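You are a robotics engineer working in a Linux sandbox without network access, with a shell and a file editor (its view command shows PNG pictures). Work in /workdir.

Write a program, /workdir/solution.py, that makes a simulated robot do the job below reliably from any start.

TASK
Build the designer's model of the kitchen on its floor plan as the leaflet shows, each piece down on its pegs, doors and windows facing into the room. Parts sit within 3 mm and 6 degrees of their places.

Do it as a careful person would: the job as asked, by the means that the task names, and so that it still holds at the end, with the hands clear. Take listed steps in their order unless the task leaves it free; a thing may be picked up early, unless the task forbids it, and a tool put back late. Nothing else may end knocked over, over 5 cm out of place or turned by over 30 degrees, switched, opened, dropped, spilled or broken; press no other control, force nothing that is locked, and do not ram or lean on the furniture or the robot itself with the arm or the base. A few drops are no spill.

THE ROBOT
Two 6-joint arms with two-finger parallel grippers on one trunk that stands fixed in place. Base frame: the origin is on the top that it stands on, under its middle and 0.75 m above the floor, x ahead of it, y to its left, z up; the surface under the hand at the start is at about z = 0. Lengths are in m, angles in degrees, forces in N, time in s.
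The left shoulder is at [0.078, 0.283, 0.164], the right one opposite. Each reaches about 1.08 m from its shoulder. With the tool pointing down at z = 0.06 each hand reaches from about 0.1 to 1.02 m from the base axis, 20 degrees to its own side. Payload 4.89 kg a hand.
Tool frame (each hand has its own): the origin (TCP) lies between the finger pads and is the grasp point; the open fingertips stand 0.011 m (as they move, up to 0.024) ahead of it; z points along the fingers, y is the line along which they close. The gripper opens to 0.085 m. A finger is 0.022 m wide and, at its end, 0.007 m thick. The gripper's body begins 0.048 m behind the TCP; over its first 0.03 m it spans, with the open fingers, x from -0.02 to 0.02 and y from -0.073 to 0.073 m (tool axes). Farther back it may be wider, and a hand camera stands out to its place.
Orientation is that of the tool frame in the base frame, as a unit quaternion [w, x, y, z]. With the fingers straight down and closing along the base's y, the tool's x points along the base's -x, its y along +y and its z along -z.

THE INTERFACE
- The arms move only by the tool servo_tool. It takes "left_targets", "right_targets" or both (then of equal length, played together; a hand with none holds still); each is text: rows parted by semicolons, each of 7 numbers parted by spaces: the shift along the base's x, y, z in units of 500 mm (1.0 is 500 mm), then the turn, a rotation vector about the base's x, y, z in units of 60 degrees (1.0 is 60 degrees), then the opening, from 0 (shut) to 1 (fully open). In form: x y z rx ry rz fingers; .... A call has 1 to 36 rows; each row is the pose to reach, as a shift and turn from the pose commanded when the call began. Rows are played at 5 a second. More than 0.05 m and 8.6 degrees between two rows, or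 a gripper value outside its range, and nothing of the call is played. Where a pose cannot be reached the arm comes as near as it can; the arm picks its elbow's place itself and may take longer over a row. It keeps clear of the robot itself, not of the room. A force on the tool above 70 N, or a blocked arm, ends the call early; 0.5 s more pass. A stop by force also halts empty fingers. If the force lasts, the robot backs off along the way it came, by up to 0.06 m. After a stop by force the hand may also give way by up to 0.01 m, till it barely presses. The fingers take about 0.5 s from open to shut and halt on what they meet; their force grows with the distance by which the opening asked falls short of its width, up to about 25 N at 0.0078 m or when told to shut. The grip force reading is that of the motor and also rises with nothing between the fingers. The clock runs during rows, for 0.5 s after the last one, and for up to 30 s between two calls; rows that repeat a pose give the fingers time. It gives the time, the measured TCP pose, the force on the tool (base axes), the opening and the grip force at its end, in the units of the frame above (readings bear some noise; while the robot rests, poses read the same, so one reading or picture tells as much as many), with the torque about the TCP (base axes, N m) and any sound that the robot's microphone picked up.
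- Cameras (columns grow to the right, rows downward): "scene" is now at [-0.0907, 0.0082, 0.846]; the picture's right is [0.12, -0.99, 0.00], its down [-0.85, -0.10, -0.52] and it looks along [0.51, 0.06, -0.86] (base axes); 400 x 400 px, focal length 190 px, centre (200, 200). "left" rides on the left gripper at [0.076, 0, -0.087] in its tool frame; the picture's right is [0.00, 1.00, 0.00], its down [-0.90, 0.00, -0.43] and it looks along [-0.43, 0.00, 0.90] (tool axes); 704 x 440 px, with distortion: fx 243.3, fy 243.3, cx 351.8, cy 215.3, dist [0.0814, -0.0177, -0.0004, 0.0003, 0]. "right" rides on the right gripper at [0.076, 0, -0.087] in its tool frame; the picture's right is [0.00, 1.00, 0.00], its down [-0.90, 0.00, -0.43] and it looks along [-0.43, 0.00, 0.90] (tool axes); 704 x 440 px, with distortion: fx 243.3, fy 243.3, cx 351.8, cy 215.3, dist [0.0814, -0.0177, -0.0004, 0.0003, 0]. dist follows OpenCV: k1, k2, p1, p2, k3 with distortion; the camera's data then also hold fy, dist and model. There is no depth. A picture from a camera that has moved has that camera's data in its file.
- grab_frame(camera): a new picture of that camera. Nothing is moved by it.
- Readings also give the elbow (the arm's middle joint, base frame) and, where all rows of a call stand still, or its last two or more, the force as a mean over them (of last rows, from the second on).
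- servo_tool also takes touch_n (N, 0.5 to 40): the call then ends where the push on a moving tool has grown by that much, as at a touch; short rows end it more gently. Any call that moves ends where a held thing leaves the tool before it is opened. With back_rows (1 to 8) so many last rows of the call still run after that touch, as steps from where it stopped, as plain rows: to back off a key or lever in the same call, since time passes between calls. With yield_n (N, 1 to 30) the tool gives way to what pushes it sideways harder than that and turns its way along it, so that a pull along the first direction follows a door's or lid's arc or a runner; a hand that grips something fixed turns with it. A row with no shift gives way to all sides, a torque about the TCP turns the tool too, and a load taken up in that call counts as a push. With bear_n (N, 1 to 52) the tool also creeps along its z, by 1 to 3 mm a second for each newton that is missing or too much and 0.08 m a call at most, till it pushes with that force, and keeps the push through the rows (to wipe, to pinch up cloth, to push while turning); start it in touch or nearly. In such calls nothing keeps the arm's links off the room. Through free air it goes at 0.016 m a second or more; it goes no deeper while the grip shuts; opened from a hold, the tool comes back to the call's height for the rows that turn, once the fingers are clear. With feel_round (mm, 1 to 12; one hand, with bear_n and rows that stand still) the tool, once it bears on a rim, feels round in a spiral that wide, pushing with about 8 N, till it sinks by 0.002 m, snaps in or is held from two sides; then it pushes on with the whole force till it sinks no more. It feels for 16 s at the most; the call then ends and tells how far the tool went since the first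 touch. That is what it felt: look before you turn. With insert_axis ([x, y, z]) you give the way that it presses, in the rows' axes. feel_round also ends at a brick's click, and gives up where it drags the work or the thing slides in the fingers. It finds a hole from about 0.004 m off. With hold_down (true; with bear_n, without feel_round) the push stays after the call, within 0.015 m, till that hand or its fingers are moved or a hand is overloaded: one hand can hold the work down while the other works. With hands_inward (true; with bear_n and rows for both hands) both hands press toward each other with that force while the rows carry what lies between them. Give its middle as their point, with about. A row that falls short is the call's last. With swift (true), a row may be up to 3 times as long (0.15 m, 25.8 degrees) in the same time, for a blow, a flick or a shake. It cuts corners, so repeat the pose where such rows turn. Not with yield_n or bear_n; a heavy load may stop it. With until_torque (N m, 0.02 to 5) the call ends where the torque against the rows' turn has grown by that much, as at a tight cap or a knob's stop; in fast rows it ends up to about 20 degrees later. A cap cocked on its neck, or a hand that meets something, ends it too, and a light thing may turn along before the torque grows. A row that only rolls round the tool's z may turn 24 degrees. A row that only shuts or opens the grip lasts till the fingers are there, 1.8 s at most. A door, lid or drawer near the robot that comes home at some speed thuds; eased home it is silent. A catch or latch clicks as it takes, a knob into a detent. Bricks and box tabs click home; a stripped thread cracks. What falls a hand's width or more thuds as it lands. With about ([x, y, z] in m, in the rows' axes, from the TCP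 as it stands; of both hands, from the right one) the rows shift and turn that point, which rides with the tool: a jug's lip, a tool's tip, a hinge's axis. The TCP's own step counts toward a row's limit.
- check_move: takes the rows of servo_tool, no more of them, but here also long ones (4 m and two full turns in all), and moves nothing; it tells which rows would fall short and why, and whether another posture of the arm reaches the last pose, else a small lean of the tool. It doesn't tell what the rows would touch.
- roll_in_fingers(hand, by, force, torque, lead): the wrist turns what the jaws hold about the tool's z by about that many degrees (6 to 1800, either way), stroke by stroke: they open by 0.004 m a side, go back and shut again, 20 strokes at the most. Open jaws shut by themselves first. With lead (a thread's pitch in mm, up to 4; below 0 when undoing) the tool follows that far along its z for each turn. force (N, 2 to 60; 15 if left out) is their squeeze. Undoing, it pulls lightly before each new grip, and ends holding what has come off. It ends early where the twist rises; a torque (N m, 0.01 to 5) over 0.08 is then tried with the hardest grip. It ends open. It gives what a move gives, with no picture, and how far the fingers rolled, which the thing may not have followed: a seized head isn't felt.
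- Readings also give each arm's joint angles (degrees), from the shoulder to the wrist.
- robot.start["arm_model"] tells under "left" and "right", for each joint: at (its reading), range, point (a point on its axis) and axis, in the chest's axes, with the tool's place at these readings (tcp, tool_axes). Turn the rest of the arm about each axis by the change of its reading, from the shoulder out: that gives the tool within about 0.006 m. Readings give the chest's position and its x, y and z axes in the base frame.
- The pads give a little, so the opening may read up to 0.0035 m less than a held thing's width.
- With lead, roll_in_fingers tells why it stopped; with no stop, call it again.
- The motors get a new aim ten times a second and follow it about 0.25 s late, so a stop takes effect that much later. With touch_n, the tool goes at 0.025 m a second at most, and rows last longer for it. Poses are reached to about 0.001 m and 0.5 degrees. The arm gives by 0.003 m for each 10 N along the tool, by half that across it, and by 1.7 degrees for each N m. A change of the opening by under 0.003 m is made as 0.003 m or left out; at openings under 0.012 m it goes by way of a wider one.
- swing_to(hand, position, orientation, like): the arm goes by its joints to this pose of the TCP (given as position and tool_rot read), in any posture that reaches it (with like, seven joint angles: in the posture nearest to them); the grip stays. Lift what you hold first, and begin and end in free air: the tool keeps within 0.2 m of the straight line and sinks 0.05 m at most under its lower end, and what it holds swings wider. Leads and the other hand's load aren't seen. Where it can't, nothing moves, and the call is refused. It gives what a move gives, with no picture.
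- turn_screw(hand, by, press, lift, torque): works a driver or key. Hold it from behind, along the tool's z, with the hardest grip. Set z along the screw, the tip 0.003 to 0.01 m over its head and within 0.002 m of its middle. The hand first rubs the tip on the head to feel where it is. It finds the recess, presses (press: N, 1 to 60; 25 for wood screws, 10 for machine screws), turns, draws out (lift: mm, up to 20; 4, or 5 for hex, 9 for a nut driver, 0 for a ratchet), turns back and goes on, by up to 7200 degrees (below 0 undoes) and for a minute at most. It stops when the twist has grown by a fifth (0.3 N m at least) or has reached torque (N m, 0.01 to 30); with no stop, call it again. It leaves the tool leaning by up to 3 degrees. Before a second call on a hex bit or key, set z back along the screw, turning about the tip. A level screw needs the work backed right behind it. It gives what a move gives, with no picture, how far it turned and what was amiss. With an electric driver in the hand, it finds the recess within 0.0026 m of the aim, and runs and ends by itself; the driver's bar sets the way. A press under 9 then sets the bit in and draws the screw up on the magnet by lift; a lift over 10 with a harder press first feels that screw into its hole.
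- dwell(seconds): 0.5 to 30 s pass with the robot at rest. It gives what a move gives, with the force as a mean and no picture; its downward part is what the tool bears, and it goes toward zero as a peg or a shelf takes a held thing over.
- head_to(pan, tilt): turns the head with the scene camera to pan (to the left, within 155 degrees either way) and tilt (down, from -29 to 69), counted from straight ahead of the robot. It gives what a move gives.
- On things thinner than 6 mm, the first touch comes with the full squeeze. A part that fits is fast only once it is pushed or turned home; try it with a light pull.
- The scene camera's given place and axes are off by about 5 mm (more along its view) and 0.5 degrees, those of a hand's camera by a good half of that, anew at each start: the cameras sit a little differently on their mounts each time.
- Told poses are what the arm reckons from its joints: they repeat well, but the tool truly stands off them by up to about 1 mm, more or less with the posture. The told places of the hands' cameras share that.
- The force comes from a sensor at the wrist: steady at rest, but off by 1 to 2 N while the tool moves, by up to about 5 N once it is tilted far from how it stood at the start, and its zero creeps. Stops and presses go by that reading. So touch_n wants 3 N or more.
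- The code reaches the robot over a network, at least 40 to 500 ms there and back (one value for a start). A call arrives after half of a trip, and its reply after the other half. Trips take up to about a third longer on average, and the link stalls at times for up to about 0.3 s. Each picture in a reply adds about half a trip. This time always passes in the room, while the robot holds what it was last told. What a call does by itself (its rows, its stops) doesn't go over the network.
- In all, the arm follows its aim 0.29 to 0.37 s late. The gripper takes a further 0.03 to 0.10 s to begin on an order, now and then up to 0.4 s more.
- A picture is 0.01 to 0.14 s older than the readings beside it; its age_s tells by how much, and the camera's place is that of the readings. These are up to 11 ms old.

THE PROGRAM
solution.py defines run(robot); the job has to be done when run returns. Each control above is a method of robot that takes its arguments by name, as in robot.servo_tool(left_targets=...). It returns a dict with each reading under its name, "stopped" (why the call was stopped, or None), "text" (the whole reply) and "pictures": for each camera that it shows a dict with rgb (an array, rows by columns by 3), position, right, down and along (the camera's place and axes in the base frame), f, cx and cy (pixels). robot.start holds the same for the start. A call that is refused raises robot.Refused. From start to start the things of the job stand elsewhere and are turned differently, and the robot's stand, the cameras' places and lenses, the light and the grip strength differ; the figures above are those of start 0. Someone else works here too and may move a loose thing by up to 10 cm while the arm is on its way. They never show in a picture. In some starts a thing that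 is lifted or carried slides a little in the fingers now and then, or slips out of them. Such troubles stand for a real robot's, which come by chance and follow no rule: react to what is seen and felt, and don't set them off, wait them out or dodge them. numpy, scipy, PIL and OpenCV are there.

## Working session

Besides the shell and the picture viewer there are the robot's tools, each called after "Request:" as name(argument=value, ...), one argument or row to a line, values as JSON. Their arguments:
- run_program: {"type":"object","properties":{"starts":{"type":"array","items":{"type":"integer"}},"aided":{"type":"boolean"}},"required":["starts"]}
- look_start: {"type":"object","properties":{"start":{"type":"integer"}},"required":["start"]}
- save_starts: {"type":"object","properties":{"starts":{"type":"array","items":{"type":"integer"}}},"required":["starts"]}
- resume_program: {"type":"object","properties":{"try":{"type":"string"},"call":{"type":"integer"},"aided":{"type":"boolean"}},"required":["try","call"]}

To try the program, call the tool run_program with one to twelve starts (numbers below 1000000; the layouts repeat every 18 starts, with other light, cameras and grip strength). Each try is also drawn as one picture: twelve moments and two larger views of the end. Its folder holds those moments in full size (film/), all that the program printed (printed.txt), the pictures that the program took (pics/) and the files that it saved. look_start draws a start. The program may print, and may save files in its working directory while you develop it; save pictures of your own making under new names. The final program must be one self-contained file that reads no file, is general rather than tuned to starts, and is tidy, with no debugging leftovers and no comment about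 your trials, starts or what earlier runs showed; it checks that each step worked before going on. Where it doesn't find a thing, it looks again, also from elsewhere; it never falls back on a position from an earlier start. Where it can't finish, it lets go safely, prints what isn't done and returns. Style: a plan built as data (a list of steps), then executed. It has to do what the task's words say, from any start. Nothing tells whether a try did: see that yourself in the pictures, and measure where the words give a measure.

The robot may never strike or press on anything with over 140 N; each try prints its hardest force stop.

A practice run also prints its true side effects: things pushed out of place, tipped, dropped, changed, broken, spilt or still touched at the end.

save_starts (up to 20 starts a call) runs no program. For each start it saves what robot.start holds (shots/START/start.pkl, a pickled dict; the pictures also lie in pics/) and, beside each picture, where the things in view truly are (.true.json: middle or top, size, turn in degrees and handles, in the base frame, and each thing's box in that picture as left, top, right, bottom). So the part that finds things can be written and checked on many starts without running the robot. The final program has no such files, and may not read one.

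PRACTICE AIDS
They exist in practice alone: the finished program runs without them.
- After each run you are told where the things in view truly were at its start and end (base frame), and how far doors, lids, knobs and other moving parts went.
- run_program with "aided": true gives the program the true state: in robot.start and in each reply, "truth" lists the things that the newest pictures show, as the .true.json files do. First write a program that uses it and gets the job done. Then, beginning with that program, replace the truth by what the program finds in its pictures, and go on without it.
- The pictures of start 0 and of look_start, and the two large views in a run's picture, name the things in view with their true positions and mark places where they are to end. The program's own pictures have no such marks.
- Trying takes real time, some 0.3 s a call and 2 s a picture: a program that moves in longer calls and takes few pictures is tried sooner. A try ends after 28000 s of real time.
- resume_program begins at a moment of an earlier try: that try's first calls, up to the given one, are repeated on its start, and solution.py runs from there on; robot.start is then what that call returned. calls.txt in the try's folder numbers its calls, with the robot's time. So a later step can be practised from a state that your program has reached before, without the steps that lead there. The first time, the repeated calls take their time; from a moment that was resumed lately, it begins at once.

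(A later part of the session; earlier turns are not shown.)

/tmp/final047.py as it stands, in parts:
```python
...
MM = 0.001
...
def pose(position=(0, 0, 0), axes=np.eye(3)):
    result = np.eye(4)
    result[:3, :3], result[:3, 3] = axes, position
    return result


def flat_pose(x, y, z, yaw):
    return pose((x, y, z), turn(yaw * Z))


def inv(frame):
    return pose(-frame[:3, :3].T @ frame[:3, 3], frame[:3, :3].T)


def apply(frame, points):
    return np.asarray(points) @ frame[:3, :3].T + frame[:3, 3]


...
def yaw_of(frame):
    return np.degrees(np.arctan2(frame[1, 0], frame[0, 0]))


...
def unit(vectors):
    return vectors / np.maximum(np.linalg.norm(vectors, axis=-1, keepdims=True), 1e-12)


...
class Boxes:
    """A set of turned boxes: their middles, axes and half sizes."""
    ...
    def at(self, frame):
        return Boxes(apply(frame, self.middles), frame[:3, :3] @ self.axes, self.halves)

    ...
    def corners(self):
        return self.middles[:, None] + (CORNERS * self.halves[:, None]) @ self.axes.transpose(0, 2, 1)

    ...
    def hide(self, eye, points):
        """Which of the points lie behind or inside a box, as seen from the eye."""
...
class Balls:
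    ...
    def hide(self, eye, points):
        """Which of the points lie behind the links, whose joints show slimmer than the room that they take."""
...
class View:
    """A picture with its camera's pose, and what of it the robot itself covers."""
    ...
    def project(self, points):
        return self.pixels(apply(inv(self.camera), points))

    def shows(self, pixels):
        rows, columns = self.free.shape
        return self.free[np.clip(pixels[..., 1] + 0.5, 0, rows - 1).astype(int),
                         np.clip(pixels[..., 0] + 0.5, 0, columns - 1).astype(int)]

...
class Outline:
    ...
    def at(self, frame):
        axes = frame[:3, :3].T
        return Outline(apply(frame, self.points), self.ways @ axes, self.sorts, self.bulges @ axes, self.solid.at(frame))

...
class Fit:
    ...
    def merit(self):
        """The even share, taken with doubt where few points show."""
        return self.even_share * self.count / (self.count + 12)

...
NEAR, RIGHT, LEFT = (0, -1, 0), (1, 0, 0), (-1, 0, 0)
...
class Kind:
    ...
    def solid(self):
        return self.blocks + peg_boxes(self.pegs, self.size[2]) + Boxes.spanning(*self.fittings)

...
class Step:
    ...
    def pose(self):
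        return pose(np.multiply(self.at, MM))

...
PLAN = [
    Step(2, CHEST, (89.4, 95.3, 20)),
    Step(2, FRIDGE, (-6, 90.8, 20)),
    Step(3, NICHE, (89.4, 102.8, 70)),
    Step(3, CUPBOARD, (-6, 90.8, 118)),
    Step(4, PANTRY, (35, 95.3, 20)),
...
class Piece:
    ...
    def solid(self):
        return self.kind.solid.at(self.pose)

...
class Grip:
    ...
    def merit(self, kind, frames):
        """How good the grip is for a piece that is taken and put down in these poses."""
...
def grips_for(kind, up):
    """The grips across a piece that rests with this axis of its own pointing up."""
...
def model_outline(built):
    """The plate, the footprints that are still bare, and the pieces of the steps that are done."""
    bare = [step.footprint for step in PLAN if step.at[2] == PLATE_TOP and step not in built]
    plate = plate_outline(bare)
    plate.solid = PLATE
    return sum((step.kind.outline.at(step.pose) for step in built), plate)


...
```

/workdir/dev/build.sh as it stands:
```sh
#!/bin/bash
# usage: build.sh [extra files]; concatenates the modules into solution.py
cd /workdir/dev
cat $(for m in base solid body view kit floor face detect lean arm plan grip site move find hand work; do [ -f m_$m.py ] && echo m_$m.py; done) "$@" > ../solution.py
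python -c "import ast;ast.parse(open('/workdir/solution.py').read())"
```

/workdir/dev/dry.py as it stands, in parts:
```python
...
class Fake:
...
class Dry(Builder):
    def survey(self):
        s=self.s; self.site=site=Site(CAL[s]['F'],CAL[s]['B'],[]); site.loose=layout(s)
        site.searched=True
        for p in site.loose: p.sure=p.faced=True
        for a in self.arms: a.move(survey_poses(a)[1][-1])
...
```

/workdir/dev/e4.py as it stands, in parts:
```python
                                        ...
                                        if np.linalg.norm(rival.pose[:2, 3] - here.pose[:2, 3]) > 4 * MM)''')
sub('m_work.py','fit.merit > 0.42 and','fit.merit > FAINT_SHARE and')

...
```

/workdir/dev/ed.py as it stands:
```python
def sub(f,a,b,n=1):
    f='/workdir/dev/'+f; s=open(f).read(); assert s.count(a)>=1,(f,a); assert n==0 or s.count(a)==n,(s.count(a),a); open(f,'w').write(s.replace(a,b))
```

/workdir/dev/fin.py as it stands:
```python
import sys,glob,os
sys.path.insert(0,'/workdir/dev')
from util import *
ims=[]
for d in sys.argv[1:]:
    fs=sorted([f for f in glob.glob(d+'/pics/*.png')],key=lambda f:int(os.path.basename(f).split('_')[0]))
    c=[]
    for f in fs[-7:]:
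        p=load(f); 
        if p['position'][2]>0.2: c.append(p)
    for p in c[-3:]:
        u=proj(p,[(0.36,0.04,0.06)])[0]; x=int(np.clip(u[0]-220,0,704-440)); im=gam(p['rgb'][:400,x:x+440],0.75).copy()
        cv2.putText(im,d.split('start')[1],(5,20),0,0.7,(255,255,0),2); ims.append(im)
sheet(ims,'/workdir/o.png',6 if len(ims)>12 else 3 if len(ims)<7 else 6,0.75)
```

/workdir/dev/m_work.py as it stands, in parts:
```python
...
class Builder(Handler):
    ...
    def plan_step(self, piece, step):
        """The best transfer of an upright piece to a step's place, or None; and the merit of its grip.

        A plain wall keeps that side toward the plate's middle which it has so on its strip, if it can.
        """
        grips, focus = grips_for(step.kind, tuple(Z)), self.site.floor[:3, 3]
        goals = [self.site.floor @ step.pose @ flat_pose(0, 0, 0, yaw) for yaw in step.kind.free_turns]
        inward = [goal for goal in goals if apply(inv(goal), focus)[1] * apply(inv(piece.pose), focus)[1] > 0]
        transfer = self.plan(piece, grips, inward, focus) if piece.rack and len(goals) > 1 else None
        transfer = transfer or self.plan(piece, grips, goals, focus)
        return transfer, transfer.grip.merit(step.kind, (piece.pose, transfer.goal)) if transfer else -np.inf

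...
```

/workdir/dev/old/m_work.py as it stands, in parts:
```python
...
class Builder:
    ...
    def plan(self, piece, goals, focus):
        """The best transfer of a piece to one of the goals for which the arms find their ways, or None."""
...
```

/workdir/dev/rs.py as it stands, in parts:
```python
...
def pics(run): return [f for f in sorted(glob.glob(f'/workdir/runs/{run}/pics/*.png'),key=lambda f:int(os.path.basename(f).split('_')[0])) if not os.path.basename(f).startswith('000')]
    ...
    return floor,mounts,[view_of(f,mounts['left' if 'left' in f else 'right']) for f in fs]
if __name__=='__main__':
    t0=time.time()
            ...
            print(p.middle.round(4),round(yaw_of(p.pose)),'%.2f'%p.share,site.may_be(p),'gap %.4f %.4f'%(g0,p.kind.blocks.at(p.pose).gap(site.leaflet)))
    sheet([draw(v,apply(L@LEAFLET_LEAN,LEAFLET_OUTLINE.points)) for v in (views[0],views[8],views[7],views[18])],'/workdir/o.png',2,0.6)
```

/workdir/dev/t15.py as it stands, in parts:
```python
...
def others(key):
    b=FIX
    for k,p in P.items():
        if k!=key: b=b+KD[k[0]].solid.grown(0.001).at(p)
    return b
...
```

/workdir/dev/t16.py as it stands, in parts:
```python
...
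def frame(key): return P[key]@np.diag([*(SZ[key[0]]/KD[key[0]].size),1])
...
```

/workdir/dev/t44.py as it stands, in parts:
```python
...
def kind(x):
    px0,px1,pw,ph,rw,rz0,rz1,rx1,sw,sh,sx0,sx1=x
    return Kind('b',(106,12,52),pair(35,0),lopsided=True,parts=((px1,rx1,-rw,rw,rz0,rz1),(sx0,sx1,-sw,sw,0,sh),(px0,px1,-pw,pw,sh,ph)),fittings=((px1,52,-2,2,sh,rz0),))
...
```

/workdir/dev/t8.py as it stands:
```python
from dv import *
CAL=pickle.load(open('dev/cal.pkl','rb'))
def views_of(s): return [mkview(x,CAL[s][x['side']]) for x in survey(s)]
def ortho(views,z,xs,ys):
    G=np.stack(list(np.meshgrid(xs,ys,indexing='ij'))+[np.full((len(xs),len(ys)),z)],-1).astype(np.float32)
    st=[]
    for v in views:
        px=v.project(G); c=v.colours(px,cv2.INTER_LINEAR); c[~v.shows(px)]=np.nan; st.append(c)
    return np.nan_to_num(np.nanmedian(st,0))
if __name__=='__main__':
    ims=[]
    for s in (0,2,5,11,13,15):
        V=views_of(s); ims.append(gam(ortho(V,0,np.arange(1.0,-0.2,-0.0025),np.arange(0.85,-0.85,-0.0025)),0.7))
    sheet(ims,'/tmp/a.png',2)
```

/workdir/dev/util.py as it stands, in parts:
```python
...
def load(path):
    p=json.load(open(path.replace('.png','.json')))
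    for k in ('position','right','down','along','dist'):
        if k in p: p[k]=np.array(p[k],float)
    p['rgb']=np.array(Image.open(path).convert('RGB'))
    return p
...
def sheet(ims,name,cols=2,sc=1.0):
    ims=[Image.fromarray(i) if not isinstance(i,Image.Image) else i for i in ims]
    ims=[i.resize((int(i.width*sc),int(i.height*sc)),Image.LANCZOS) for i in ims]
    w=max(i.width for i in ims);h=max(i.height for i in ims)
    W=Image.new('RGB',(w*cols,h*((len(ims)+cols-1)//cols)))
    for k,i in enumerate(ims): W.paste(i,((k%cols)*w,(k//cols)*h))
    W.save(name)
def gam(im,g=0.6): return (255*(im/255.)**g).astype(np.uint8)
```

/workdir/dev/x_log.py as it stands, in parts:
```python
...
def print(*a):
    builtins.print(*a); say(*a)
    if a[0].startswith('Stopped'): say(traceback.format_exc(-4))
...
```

```bash
cd /workdir; export OMP_NUM_THREADS=1 OPENBLAS_NUM_THREADS=1; python dev/fin.py runs/047_start*; cp o.png o1.png
cat > dev/a6.py <<'EOF'
from rs import *
import json
def best(run,frame,sign,sel,others=Boxes()):
    pts=apply(frame,[(x,sign*0.0065,z) for x in np.linspace(-0.11,0.11,12) for z in np.linspace(0.005,0.135,8)]); out=[]
    for f in pics(run)[sel]:
        p=json.load(open(f.replace('.png','.json'))); p['rgb']=np.zeros((440,704,3)); e=np.array(p['position'])
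        fac=unit(e-pts)@frame[:3,1]*sign
        if fac.mean()<0.1: continue
        v=View(p); out.append(((v.shows(v.project(pts))*~others.hide(e,pts)*fac/np.linalg.norm(e-pts,axis=1)).sum(),f))
    ims=[]
    for _,f in sorted(out)[::-1][:1]:
        im=gam(load(f)['rgb'],0.7).copy(); cv2.putText(im,f'{run[-3:]} {f.split("/")[-1]} side {sign}',(5,20),0,0.7,(255,255,0),2); ims.append(im)
    return ims
ims=[]
for run,fl in (('047_start308',flat_pose(0.35,0.058,0,-94)),('047_start302',flat_pose(0.361,0.057,0,-94))):
    fr=fl@PLAN[16].pose; oth=model_outline(tuple(s for s in PLAN[:16])).solid.at(fl)
    ims+=best(run,fr,-1,slice(-24,None),oth)+best(run,fr,1,slice(-36,None),oth)
sheet(ims,'/workdir/o.png',2,1)
EOF
python dev/a6.py; python - <<'EOF'
import json,glob
for f in sorted(glob.glob('/workdir/shots/*/pics/*.true.json'))[:40]:
    d=json.load(open(f)); d=d if isinstance(d,list) else d.get('things',d)
    h=[t for t in d if 'hutch' in str(t)]
    if h: print(h[0]); print([t for t in d if 'island top' in str(t)][:1]); break
EOF
```

```text
{'name': 'model hutch wall', 'centre': [0.29, 0.526, 0.078], 'size': [0.224, 0.012, 0.14], 'yaw': 4.0, 'tilt': 0, 'foot_top_z': [0.008, 0.148], 'box': [475, -17, 567, 58]}
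[{'name': 'model island top', 'centre': [0.194, 0.339, 0.005], 'size': [0.055, 0.126, 0.01], 'yaw': 15.0, 'tilt': 0, 'foot_top_z': [0.0, 0.01]}]
```

View /workdir/o1.png

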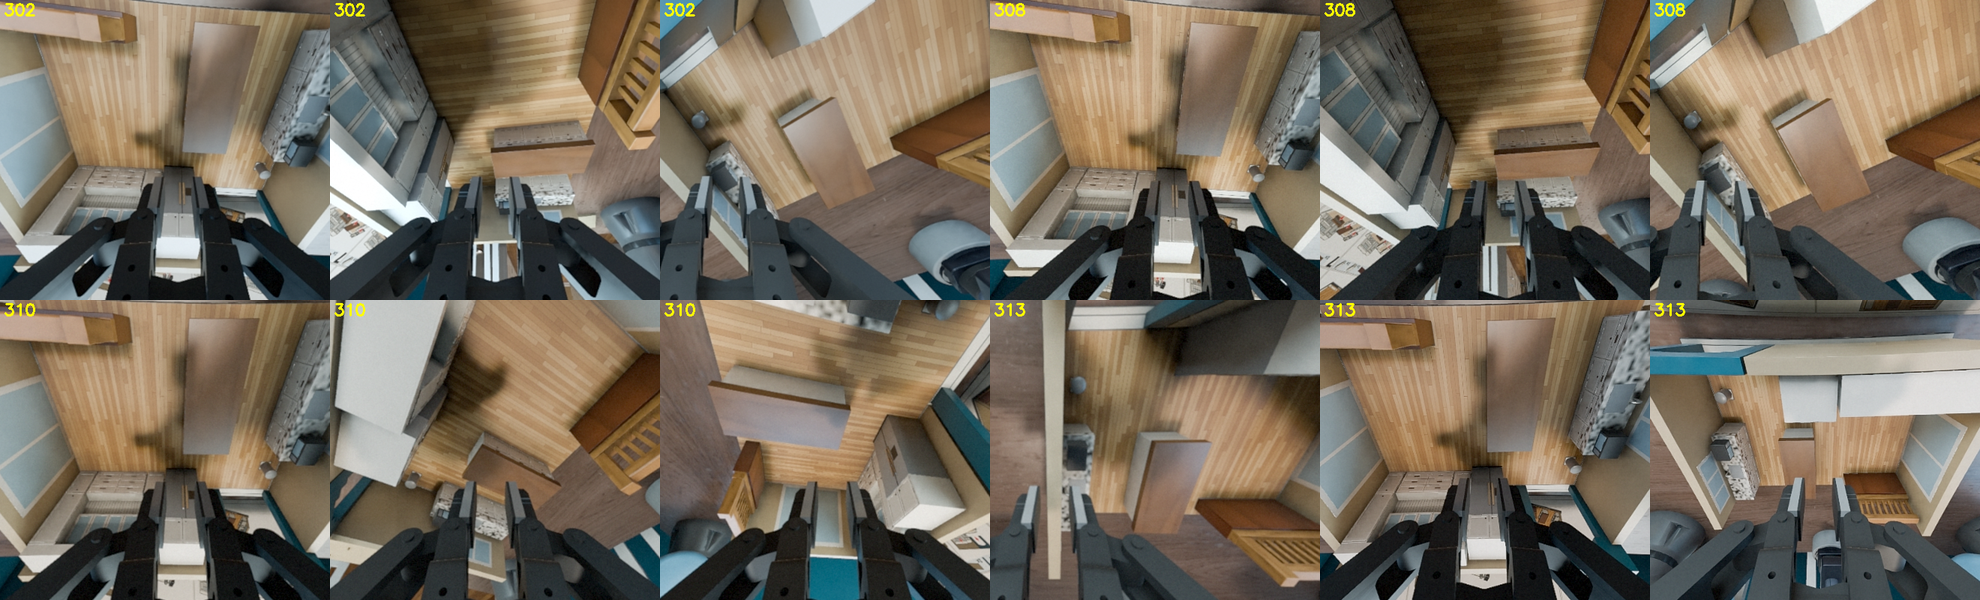

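View /workdir/o.png

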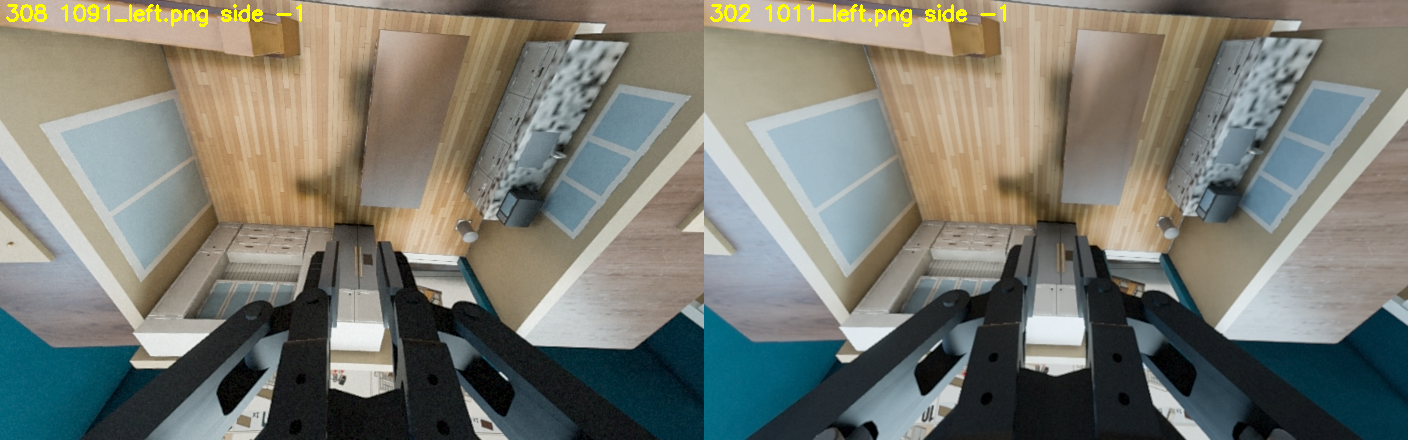

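```bash
cd /workdir/dev; export OMP_NUM_THREADS=1 OPENBLAS_NUM_THREADS=1; python - <<'EOF'
from ed import sub
sub('m_work.py','''        A plain wall keeps that side toward the plate's middle which it has so on its strip, if it can.
''','''        If it can, a plain wall turns that side to the room which faced the plate while it stood on its strip.
''')
sub('m_work.py','''        inward = [goal for goal in goals if apply(inv(goal), focus)[1] * apply(inv(piece.pose), focus)[1] > 0]
        transfer = self.plan(piece, grips, inward, focus) if piece.rack and len(goals) > 1 else None
''','''        plain_wall = step.kind.racked and not step.kind.front
        if plain_wall and piece.rack and apply(inv(piece.pose), focus) @ NEAR < 0:
            piece.pose = piece.pose @ flat_pose(0, 0, 0, 180)
        transfer = self.plan(piece, grips, goals[:1], focus) if plain_wall else None
''')
EOF
cd /workdir; dev/build.sh
cat > dev/a7.py <<'EOF'
from dry import *
for s in eval(sys.argv[1]):
    b=Dry(Fake()); b.s=s; b.survey(); site=b.site
    for k in 16,17:
        site.built=tuple(PLAN[:k]); site.loose=[p for p in site.loose if p.kind in [st.kind for st in PLAN[k:]]]; p=[p for p in site.loose if p.kind is PLAN[k].kind][0]
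        y0=yaw_of(p.pose); p.pose=p.pose@flat_pose(0,0,0,180*(s%2)); t,m=b.plan_step(p,PLAN[k])
        print(s,p.kind.name,'was %.0f now %.0f goal %.0f merit %.2f'%(y0,yaw_of(p.pose),yaw_of(inv(site.floor)@t.goal),m),flush=True)
EOF
(timeout 70 python dev/a7.py "[2,13]" > /tmp/a.txt 2>&1 &)
cat > dev/a8.py <<'EOF'
from rs import *
T={302:((361,57,-94),[(451,-39,48),(452,57,72),None,(452,57,134),(454,16,86),(456,-39,121),(447,-93,86),(451,-38,151),None,(308,93,45),(319,201,44),None,(309,94,68),(319,200,73),(431,193,32),(367,200,80),(476,-10,90),(487,163,90)]),
308:((350,58,-94),[(439,-38,48),(441,57,72),(446,-39,87),(441,57,134),(442,16,86),(444,-39,121),(435,-93,86),(439,-38,151),None,(297,95,45),(309,202,44),None,(297,95,68),(309,202,73),(422,193,32),(357,200,80),(465,-10,90)]),
310:((362,54,-91),[(456,-37,48),(453,59,72),(464,-37,87),(453,58,134),(457,17,86),(462,-37,121),(455,-91,86),(456,-37,151),None,(308,88,45),(314,195,44),None,(308,88,68),(314,195,73),(426,193,32),(362,196,80),(481,-7,90)]),
313:((368,37,-89),[(465,-51,48),(459,45,72),(472,-50,87),(459,45,134),(464,4,86),(470,-50,121),(466,-105,86),(465,-50,151),None,(312,68,45),(313,176,44),None,(312,68,68),(313,176,73),None,None,(488,-20,90),(484,153,90),(366,-129,83)])}
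def worst(fl,ps):
    out=[]
    for d in np.arange(-0.5,0.51,0.1):
        F=flat_pose(fl[0]*MM,fl[1]*MM,0,fl[2]+d)
        out.append(max(np.linalg.norm(apply(F@st.pose,st.kind.solid.corners()[...,2].max()/2*Z)/MM-p) for st,p in zip(PLAN,ps) if p))
    return min(out)
if __name__=='__main__':
    for s,(fl,ps) in T.items(): print(s,'worst mm %.1f'%worst(fl,ps))
    import json
    fs=pics('047_start308'); fr=flat_pose(0.319,0.53,0.008,-2)
    ims=[]
    for f in [f for f in fs[:24] if 'left' in f][4:6]+fs[-52:-30]:
        im=gam(load(f)['rgb'],0.7).copy(); cv2.putText(im,f.split('/')[-1],(5,30),0,1,(255,255,0),2); ims.append(im)
    sheet(ims,'/workdir/o.png',6,0.42)
EOF
python dev/a8.py; timeout 50 python dev/a7.py "[11]"; sleep 8; cat /tmp/a.txt
```

```text
302 worst mm 1.2
308 worst mm 0.9
310 worst mm 1.1
313 worst mm 1.0
2 hutch wall was -1 now -1 goal -0 merit -1.11
2 arch was -2 now -2 goal -0 merit 0.97
```

View /workdir/o.png

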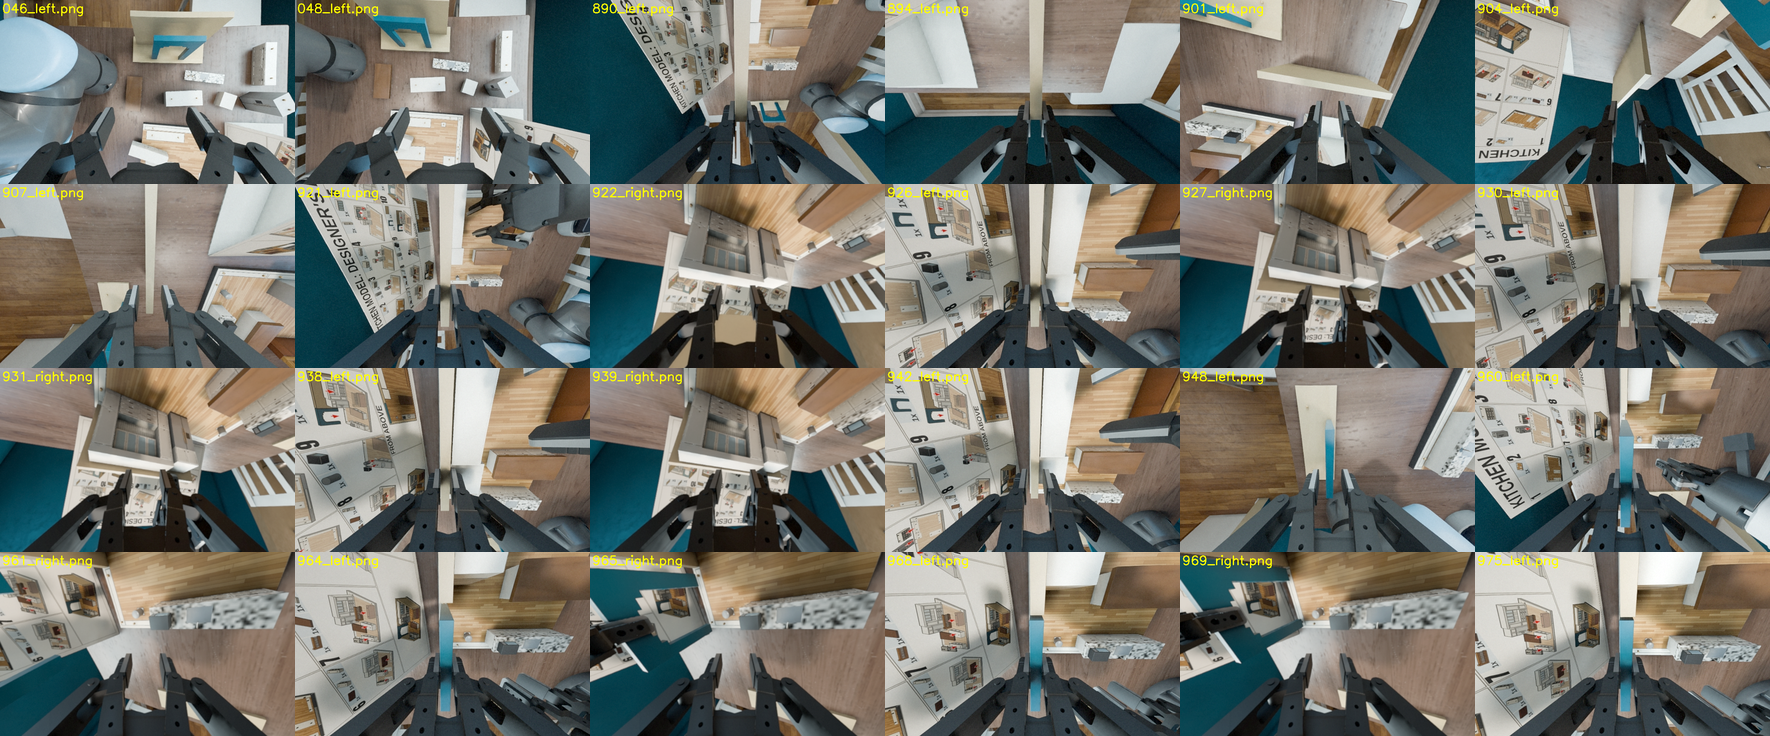

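```bash
cd /workdir; export OMP_NUM_THREADS=1 OPENBLAS_NUM_THREADS=1; grep -H "PICK hutch" runs/03[7-9]*/trace.txt runs/040*/trace.txt | cut -c6-140
cat > dev/a7.py <<'EOF'
from dry import *
for s in eval(sys.argv[1]):
    t0=time.time(); b=Dry(Fake()); b.s=s; b.survey(); site=b.site; k=16
    site.built=tuple(PLAN[:k]); site.loose=[p for p in site.loose if p.kind in [st.kind for st in PLAN[k:]]]; p=[p for p in site.loose if p.kind is PLAN[k].kind][0]
    y0=yaw_of(p.pose); p.pose=p.pose@flat_pose(0,0,0,180*(s%2)); t,m=b.plan_step(p,PLAN[k]); t1=time.time()
    print(s,'was %.0f now %.0f goal %s merit %.2f'%(y0,yaw_of(p.pose),t and round(yaw_of(inv(site.floor)@t.goal)),m),'%.0fs'%(t1-t0),flush=True)
    if m<0.7:
        u=b.plan(p,grips_for(p.kind,tuple(Z)),[site.floor@PLAN[k].pose@flat_pose(0,0,0,180)],site.floor[:3,3]); print('   other way',u and round(u.grip.merit(p.kind,(p.pose,u.goal)),2),'%.0fs'%(time.time()-t1),flush=True)
EOF
timeout 150 python dev/a7.py "[2,13,0,1,3,4,5,6,7]" > /tmp/a.txt 2>&1 & timeout 150 python dev/a7.py "[11,8,9,10,12,14,15,16,17]" > /tmp/b.txt 2>&1; wait; cat /tmp/a.txt /tmp/b.txt
```

```text
037_start111/trace.txt: 2146 PICK hutch wall left [0.35,0.51,0.08] w12 o28 contact [103.0,0.0,125.0] lean 0 merit -1.06
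037_start116/trace.txt: 1917 PICK hutch wall left [0.32,0.54,0.08] w12 o28 contact [103.0,0.0,125.0] lean 0 merit -1.06
037_start119/trace.txt: 2330 PICK hutch wall left [0.3,0.42,0.08] w12 o28 contact [103.0,0.0,125.0] lean 0 merit -1.06
038_start200/trace.txt: 2109 PICK hutch wall left [0.32,0.53,0.08] w12 o28 contact [-103.0,0.0,125.0] lean 0 merit -1.06
038_start202/trace.txt: 1719 PICK hutch wall left [0.44,0.54,0.08] w12 o28 contact [-55.0,0.0,136.0] lean 0 merit -1.39
038_start203/trace.txt: 1690 PICK hutch wall left [0.33,0.4,0.08] w12 o28 contact [103.0,0.0,125.0] lean 0 merit -1.06
039_start205/trace.txt: 1858 PICK hutch wall left [0.35,0.51,0.08] w12 o28 contact [-103.0,0.0,125.0] lean 0 merit -1.06
039_start208/trace.txt: 2514 PICK hutch wall left [0.35,0.41,0.08] w12 o28 contact [-103.0,0.0,125.0] lean 0 merit -1.06
039_start211/trace.txt: 2115 PICK hutch wall left [0.37,0.41,0.08] w12 o28 contact [-103.0,0.0,125.0] lean 0 merit -1.06
039_start212/trace.txt: 1750 PICK hutch wall left [0.26,0.51,0.08] w12 o28 contact [55.0,0.0,136.0] lean 0 merit -1.39
040_start214/trace.txt: 1546 PICK hutch wall left [0.33,0.51,0.08] w12 o28 contact [55.0,0.0,136.0] lean 0 merit -1.39
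040_start215/trace.txt: 1760 PICK hutch wall left [0.35,0.52,0.08] w12 o28 contact [-103.0,0.0,125.0] lean 0 merit -1.06
040_start217/trace.txt: 1591 PICK hutch wall left [0.33,0.5,0.08] w12 o28 contact [-103.0,0.0,125.0] lean 0 merit -1.06
040_start219/trace.txt: 1802 PICK hutch wall left [0.35,0.51,0.08] w12 o28 contact [-103.0,0.0,125.0] lean 0 merit -1.06
040_start225/trace.txt: 1578 PICK hutch wall left [0.4,0.54,0.08] w12 o28 contact [55.0,0.0,136.0] lean 0 merit -1.39
040_start231/trace.txt: 1513 PICK hutch wall left [0.29,0.49,0.08] w12 o28 contact [103.0,0.0,125.0] lean 0 merit -1.06
2 was -1 now -1 goal 0 merit -1.11 42s
   other way -1.06 35s
13 was -11 now -11 goal 0 merit -1.11 31s
   other way -1.06 35s
11 was 3 now 3 goal 0 merit -1.11 57s
   other way -1.06 29s
8 was -5 now -5 goal 0 merit -1.06 36s
```

```bash
cd /workdir; dev/build.sh; mkdir -p dev/old/v048; cp dev/m_*.py dev/old/v048/; cp solution.py /tmp/final048.py; diff /tmp/final047.py solution.py; md5sum solution.py; pgrep -fa a7.py
```

```text
2595c2595
<         A plain wall keeps that side toward the plate's middle which it has so on its strip, if it can.
---
>         If it can, a plain wall turns that side to the room which faced the plate while it stood on its strip.
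2599,2600c2599,2602
<         inward = [goal for goal in goals if apply(inv(goal), focus)[1] * apply(inv(piece.pose), focus)[1] > 0]
<         transfer = self.plan(piece, grips, inward, focus) if piece.rack and len(goals) > 1 else None
---
>         plain_wall = step.kind.racked and not step.kind.front
>         if plain_wall and piece.rack and apply(inv(piece.pose), focus) @ NEAR < 0:
>             piece.pose = piece.pose @ flat_pose(0, 0, 0, 180)
>         transfer = self.plan(piece, grips, goals[:1], focus) if plain_wall else None
fded01a63789a35dad799411747a842b  solution.py
```

Request:
run_program(
  starts=[312,316,319,321],
)

```text
start 312: the program ran to its end; ended at 1991 s after 914 calls; force stops 0; side effects: none; picture: runs/048_start312/film.png
truly, at the start (base frame, m): model floor middle [0.365, 0.004, 0.013], turned -93.0 degrees; model drawer chest middle [0.291, -0.238, 0.028], turned -106.0 degrees; model beadboard niche middle [0.357, -0.264, 0.017], turned -100.0 degrees; model china cupboard middle [0.409, -0.267, 0.024], turned -76.0 degrees; model pantry middle [0.572, -0.27, 0.066], turned 86.0 degrees; model pantry middle [0.583, -0.385, 0.066], turned -154.0 degrees; model crown molding middle [0.11, -0.263, 0.006], turned -154.0 degrees; model fridge middle [0.551, 0.284, 0.052], turned -21.0 degrees; model fridge cupboard middle [0.654, 0.351, 0.016], turned -152.0 degrees; model island base middle [0.334, 0.301, 0.025], turned -176.0 degrees; model island top middle [0.222, 0.318, 0.005], turned 91.0 degrees; model sink unit middle [0.472, 0.279, 0.024], turned 176.0 degrees; model sink counter middle [0.414, 0.312, 0.012], turned 178.0 degrees; model microwave middle [0.425, -0.344, 0.009], turned 178.0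 degrees; model pedal bin middle [0.384, -0.341, 0.012], turned -32.0 degrees; model hutch wall middle [0.378, 0.472, 0.078], turned -1.0 degrees
truly, at the end (base frame, m): model floor middle [0.365, 0.004, 0.013], turned -93.0 degrees; model drawer chest middle [0.456, -0.09, 0.048], turned -93.0 degrees; model beadboard niche middle [0.464, -0.09, 0.087], turned -93.0 degrees; model china cupboard middle [0.462, -0.09, 0.121], turned -93.0 degrees; model pantry middle [0.458, -0.036, 0.086], turned -92.0 degrees; model pantry middle [0.454, -0.144, 0.086], turned -93.0 degrees; model crown molding middle [0.456, -0.09, 0.151], turned -92.0 degrees; model fridge middle [0.456, 0.006, 0.072], turned -92.0 degrees; model fridge cupboard middle [0.456, 0.006, 0.134], turned -93.0 degrees; model island base middle [0.311, 0.039, 0.045], turned -93.0 degrees; model island top middle [0.311, 0.039, 0.068], turned 87.0 degrees; model sink unit middle [0.32, 0.147, 0.044], turned -93.0 degrees; model sink counter middle [0.32, 0.147, 0.073], turned -93.0 degrees; model microwave middle [0.368, 0.147, 0.08], turned -93.0 degrees; model pedal bin middle [0.433, 0.14, 0.032], turned 26.0 degrees; model hutch wall middle [0.481, -0.061, 0.09], turned -93.0 degrees
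The kitchen is built.

start 316: the program ran to its end; ended at 2934 s after 1265 calls; force stops 0; side effects: none; picture: runs/048_start316/film.png
truly, at the start (base frame, m): model floor middle [0.353, -0.059, 0.013], turned -85.0 degrees; model drawer chest middle [0.299, -0.329, 0.028], turned 1.0 degrees; model beadboard niche middle [0.52, -0.499, 0.017], turned -130.0 degrees; model china cupboard middle [0.421, -0.359, 0.024], turned -108.0 degrees; model pantry middle [0.476, -0.391, 0.066], turned 11.0 degrees; model pantry middle [0.178, -0.314, 0.066], turned 2.0 degrees; model crown molding middle [0.225, -0.345, 0.006], turned -91.0 degrees; model fridge middle [0.535, 0.263, 0.052], turned 42.0 degrees; model fridge cupboard middle [0.655, 0.26, 0.016], turned 28.0 degrees; model island base middle [0.334, 0.232, 0.025], turned 180.0 degrees; model island top middle [0.242, 0.239, 0.005], turned -4.0 degrees; model sink unit middle [0.459, 0.226, 0.024], turned 174.0 degrees; model sink counter middle [0.399, 0.243, 0.012], turned 178.0 degrees; model hutch wall middle [0.349, 0.408, 0.078], turned -7.0 degrees; model arch middle [0.343, 0.358, 0.078], turned -7.0 degrees; model patio door wall middle [0.332, -0.485, 0.071], turned -91.0 degrees
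truly, at the end (base frame, m): model floor middle [0.353, -0.059, 0.013], turned -85.0 degrees; model drawer chest middle [0.456, -0.139, 0.048], turned -85.0 degrees; model beadboard niche middle [0.464, -0.138, 0.087], turned -85.0 degrees; model china cupboard middle [0.462, -0.139, 0.121], turned -85.0 degrees; model pantry middle [0.462, -0.193, 0.086], turned -85.0 degrees; model pantry middle [0.451, -0.085, 0.086], turned -85.0 degrees; model crown molding middle [0.456, -0.139, 0.151], turned -85.0 degrees; model fridge middle [0.444, -0.044, 0.072], turned -85.0 degrees; model fridge cupboard middle [0.443, -0.044, 0.134], turned -85.0 degrees; model island base middle [0.296, -0.03, 0.045], turned -85.0 degrees; model island top middle [0.296, -0.03, 0.068], turned 95.0 degrees; model sink unit middle [0.29, 0.077, 0.044], turned -85.0 degrees; model sink counter middle [0.29, 0.077, 0.073], turned -85.0 degrees; model microwave middle [0.338, 0.083, 0.08], turned -85.0 degrees; model pedal bin middle [0.403, 0.086, 0.032], turned -6.0 degrees; model hutch wall middle [0.477, -0.107, 0.09], turned -85.0 degrees
Trouble: the left arm fell short.
Trouble: the knee wall isn't where it was.
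Trouble: the beadboard niche isn't where it was.
Trouble: the pantry isn't where it was.
The kitchen is built.

start 319: the program ran to its end; ended at 2285 s after 967 calls; force stops 0; side effects: none; picture: runs/048_start319/film.png
truly, at the start (base frame, m): model floor middle [0.349, -0.057, 0.013], turned -89.0 degrees; model drawer chest middle [0.29, -0.321, 0.028], turned -103.0 degrees; model beadboard niche middle [0.357, -0.306, 0.017], turned -84.0 degrees; model china cupboard middle [0.445, -0.305, 0.024], turned 164.0 degrees; model pantry middle [0.323, -0.4, 0.066], turned 124.0 degrees; model pantry middle [0.668, -0.367, 0.066], turned 93.0 degrees; model crown molding middle [0.193, -0.435, 0.006], turned 71.0 degrees; model fridge middle [0.573, 0.33, 0.052], turned -55.0 degrees; model fridge cupboard middle [0.558, 0.24, 0.016], turned 118.0 degrees; model island base middle [0.33, 0.244, 0.025], turned 175.0 degrees; model island top middle [0.167, 0.238, 0.005], turned 13.0 degrees; model sink unit middle [0.46, 0.23, 0.024], turned 179.0 degrees; model sink counter middle [0.399, 0.218, 0.012], turned 177.0 degrees; model hutch wall middle [0.373, 0.41, 0.078], turned -11.0 degrees; model arch middle [0.363, 0.361, 0.078], turned -11.0 degrees; model patio door wall middle [0.441, -0.507, 0.071], turned -96.0 degrees
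truly, at the end (base frame, m): model floor middle [0.349, -0.057, 0.013], turned -89.0 degrees; model drawer chest middle [0.447, -0.144, 0.048], turned -89.0 degrees; model beadboard niche middle [0.454, -0.144, 0.087], turned -89.0 degrees; model china cupboard middle [0.452, -0.144, 0.121], turned -89.0 degrees; model pantry middle [0.445, -0.09, 0.086], turned -89.0 degrees; model pantry middle [0.448, -0.199, 0.086], turned -89.0 degrees; model crown molding middle [0.447, -0.144, 0.151], turned -89.0 degrees; model fridge middle [0.44, -0.049, 0.072], turned -88.0 degrees; model fridge cupboard middle [0.44, -0.049, 0.134], turned -88.0 degrees; model island base middle [0.293, -0.025, 0.045], turned -88.0 degrees; model island top middle [0.293, -0.026, 0.068], turned -89.0 degrees; model sink unit middle [0.295, 0.082, 0.044], turned -89.0 degrees; model sink counter middle [0.295, 0.082, 0.073], turned -89.0 degrees; model microwave middle [0.343, 0.085, 0.08], turned -89.0 degrees; model pedal bin middle [0.408, 0.084, 0.032], turned 33.0 degrees; model hutch wall middle [0.47, -0.114, 0.09], turned -89.0 degrees
The kitchen is built.

start 321: the program ran to its end; ended at 2121 s after 969 calls; force stops 0; side effects: none; picture: runs/048_start321/film.png
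truly, at the start (base frame, m): model floor middle [0.357, 0.027, 0.013], turned -92.0 degrees; model drawer chest middle [0.39, -0.489, 0.028], turned 174.0 degrees; model beadboard niche middle [0.381, -0.241, 0.017], turned -6.0 degrees; model china cupboard middle [0.303, -0.25, 0.024], turned 104.0 degrees; model pantry middle [0.596, -0.226, 0.066], turned -94.0 degrees; model pantry middle [0.222, -0.209, 0.066], turned 169.0 degrees; model crown molding middle [0.143, -0.3, 0.006], turned 7.0 degrees; model fridge middle [0.557, 0.325, 0.052], turned 130.0 degrees; model fridge cupboard middle [0.483, 0.454, 0.016], turned 87.0 degrees; model island base middle [0.324, 0.299, 0.025], turned -175.0 degrees; model island top middle [0.222, 0.338, 0.005], turned 0.0 degrees; model sink unit middle [0.465, 0.326, 0.024], turned -175.0 degrees; model sink counter middle [0.39, 0.332, 0.012], turned -178.0 degrees; model microwave middle [0.657, -0.374, 0.009], turned -51.0 degrees; model hutch wall middle [0.288, 0.494, 0.078], turned 0.0 degrees; model arch middle [0.289, 0.444, 0.078], turned 0.0 degrees
truly, at the end (base frame, m): model floor middle [0.357, 0.027, 0.013], turned -92.0 degrees; model drawer chest middle [0.449, -0.066, 0.048], turned -92.0 degrees; model beadboard niche middle [0.457, -0.066, 0.087], turned -92.0 degrees; model china cupboard middle [0.455, -0.066, 0.121], turned -92.0 degrees; model pantry middle [0.448, -0.12, 0.086], turned -92.0 degrees; model pantry middle [0.451, -0.011, 0.086], turned -93.0 degrees; model crown molding middle [0.449, -0.066, 0.151], turned -92.0 degrees; model fridge middle [0.448, 0.029, 0.072], turned -92.0 degrees; model fridge cupboard middle [0.449, 0.029, 0.134], turned -92.0 degrees; model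 island base middle [0.304, 0.062, 0.045], turned -92.0 degrees; model island top middle [0.304, 0.062, 0.068], turned -92.0 degrees; model sink unit middle [0.312, 0.169, 0.044], turned -92.0 degrees; model sink counter middle [0.312, 0.169, 0.073], turned -92.0 degrees; model microwave middle [0.36, 0.17, 0.08], turned -92.0 degrees; model pedal bin middle [0.425, 0.165, 0.032], turned -41.0 degrees; model hutch wall middle [0.475, -0.037, 0.09], turned -92.0 degrees
The kitchen is built.
```

```bash
cd /workdir; export OMP_NUM_THREADS=1 OPENBLAS_NUM_THREADS=1; cat > dev/a9.py <<'EOF'
from a8 import *
T={317:((263,-71,-93),[(354,-164,48),(354,-69,72),(361,-165,87),(354,-69,134),(356,-110,86),(359,-165,121),(352,-219,86),(354,-164,151),None,(209,-35,45),(218,72,44),None,(210,-35,68),(218,72,73),(331,66,32),(266,72,80),(379,-136,90)]),
311:((360,-49,-85),[(462,-130,48),(450,-36,72),(470,-130,87),(450,-36,134),(458,-76,86),(468,-130,121),(467,-184,86),(462,-130,151),None,(302,-21,45),(298,87,44),None,(303,-21,68),(298,87,73),(410,96,32),None,(484,-98,90),(470,74,90)]),
312:((365,4,-93),[(456,-90,48),(456,6,72),(464,-90,87),(456,6,134),(458,-36,86),(462,-90,121),(454,-144,86),(456,-90,151),None,(311,39,45),(320,147,44),None,(311,39,68),(320,147,73),(433,140,32),(368,147,80),(481,-61,90)]),
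316:((353,-59,-85),[(456,-139,48),(444,-44,72),(464,-138,87),(443,-44,134),(451,-85,86),(462,-139,121),(462,-193,86),(456,-139,151),None,(296,-30,45),(290,77,44),None,(296,-30,68),(290,77,73),(403,86,32),(338,83,80),(477,-107,90)]),
319:((349,-57,-89),[(447,-144,48),(440,-49,72),(454,-144,87),(440,-49,134),(445,-90,86),(452,-144,121),(448,-199,86),(447,-144,151),None,(293,-25,45),(295,82,44),None,(293,-26,68),(295,82,73),(408,84,32),(343,85,80),(470,-114,90)]),
321:((357,27,-92),[(449,-66,48),(448,29,72),(457,-66,87),(449,29,134),(451,-11,86),(455,-66,121),(448,-120,86),(449,-66,151),None,(304,62,45),(312,169,44),None,(304,62,68),(312,169,73),(425,165,32),(360,170,80),(475,-37,90)])}
for s,(fl,ps) in T.items(): print(s,'worst mm %.1f'%worst(fl,ps))
ims=[]
for s in 312,316,319,321:
    for f in pics(f'048_start{s}')[-4:]:
        im=gam(load(f)['rgb'],0.7).copy(); cv2.putText(im,str(s),(5,30),0,1,(255,255,0),2); ims.append(im)
sheet(ims,'/workdir/o.png',4,0.68)
EOF
python dev/a9.py; cmp solution.py runs/048_start321/solution.py && echo "solution.py is the tested file"
```

```text
317 worst mm 0.9
311 worst mm 0.8
312 worst mm 0.9
316 worst mm 1.6
319 worst mm 0.8
321 worst mm 1.3
solution.py is the tested file
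```

View /workdir/o.png

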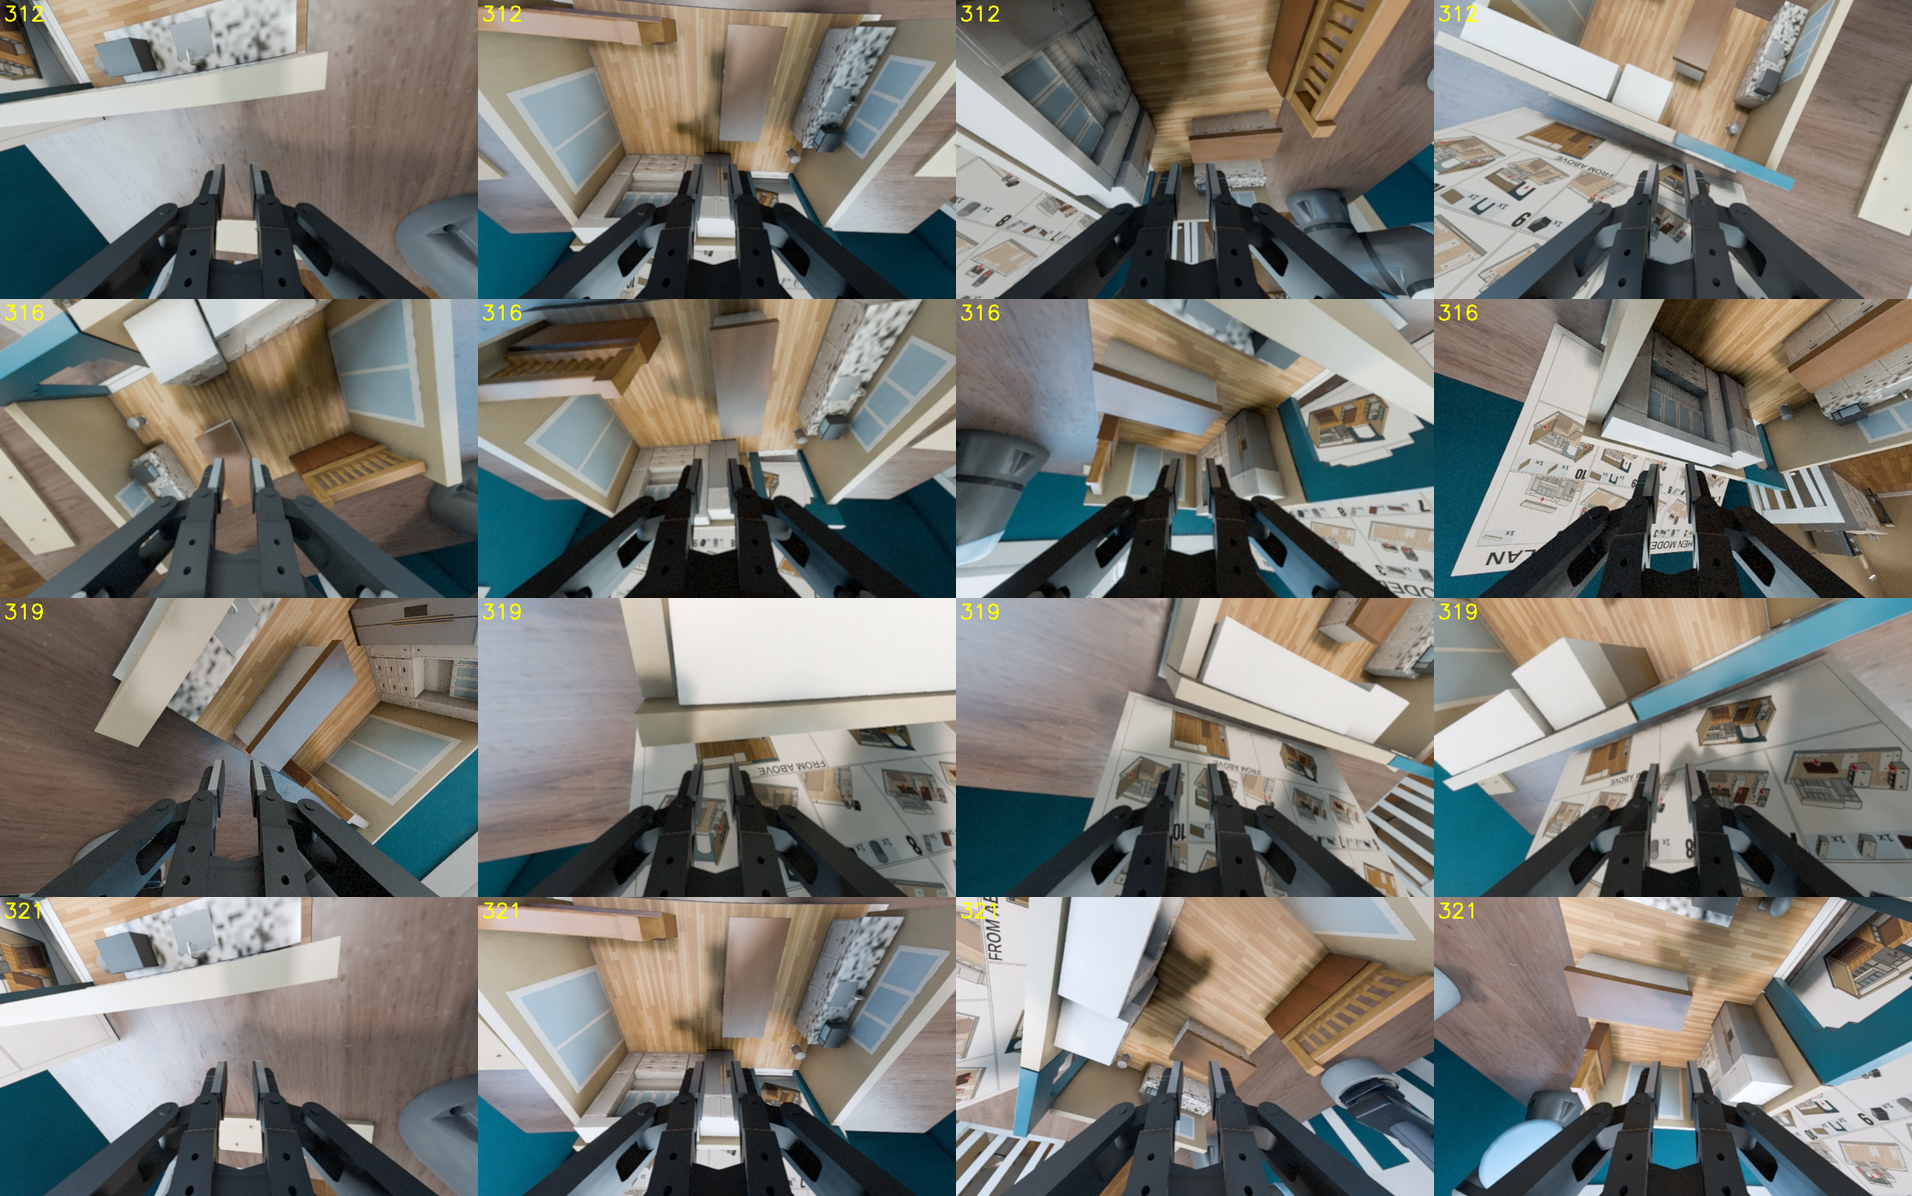

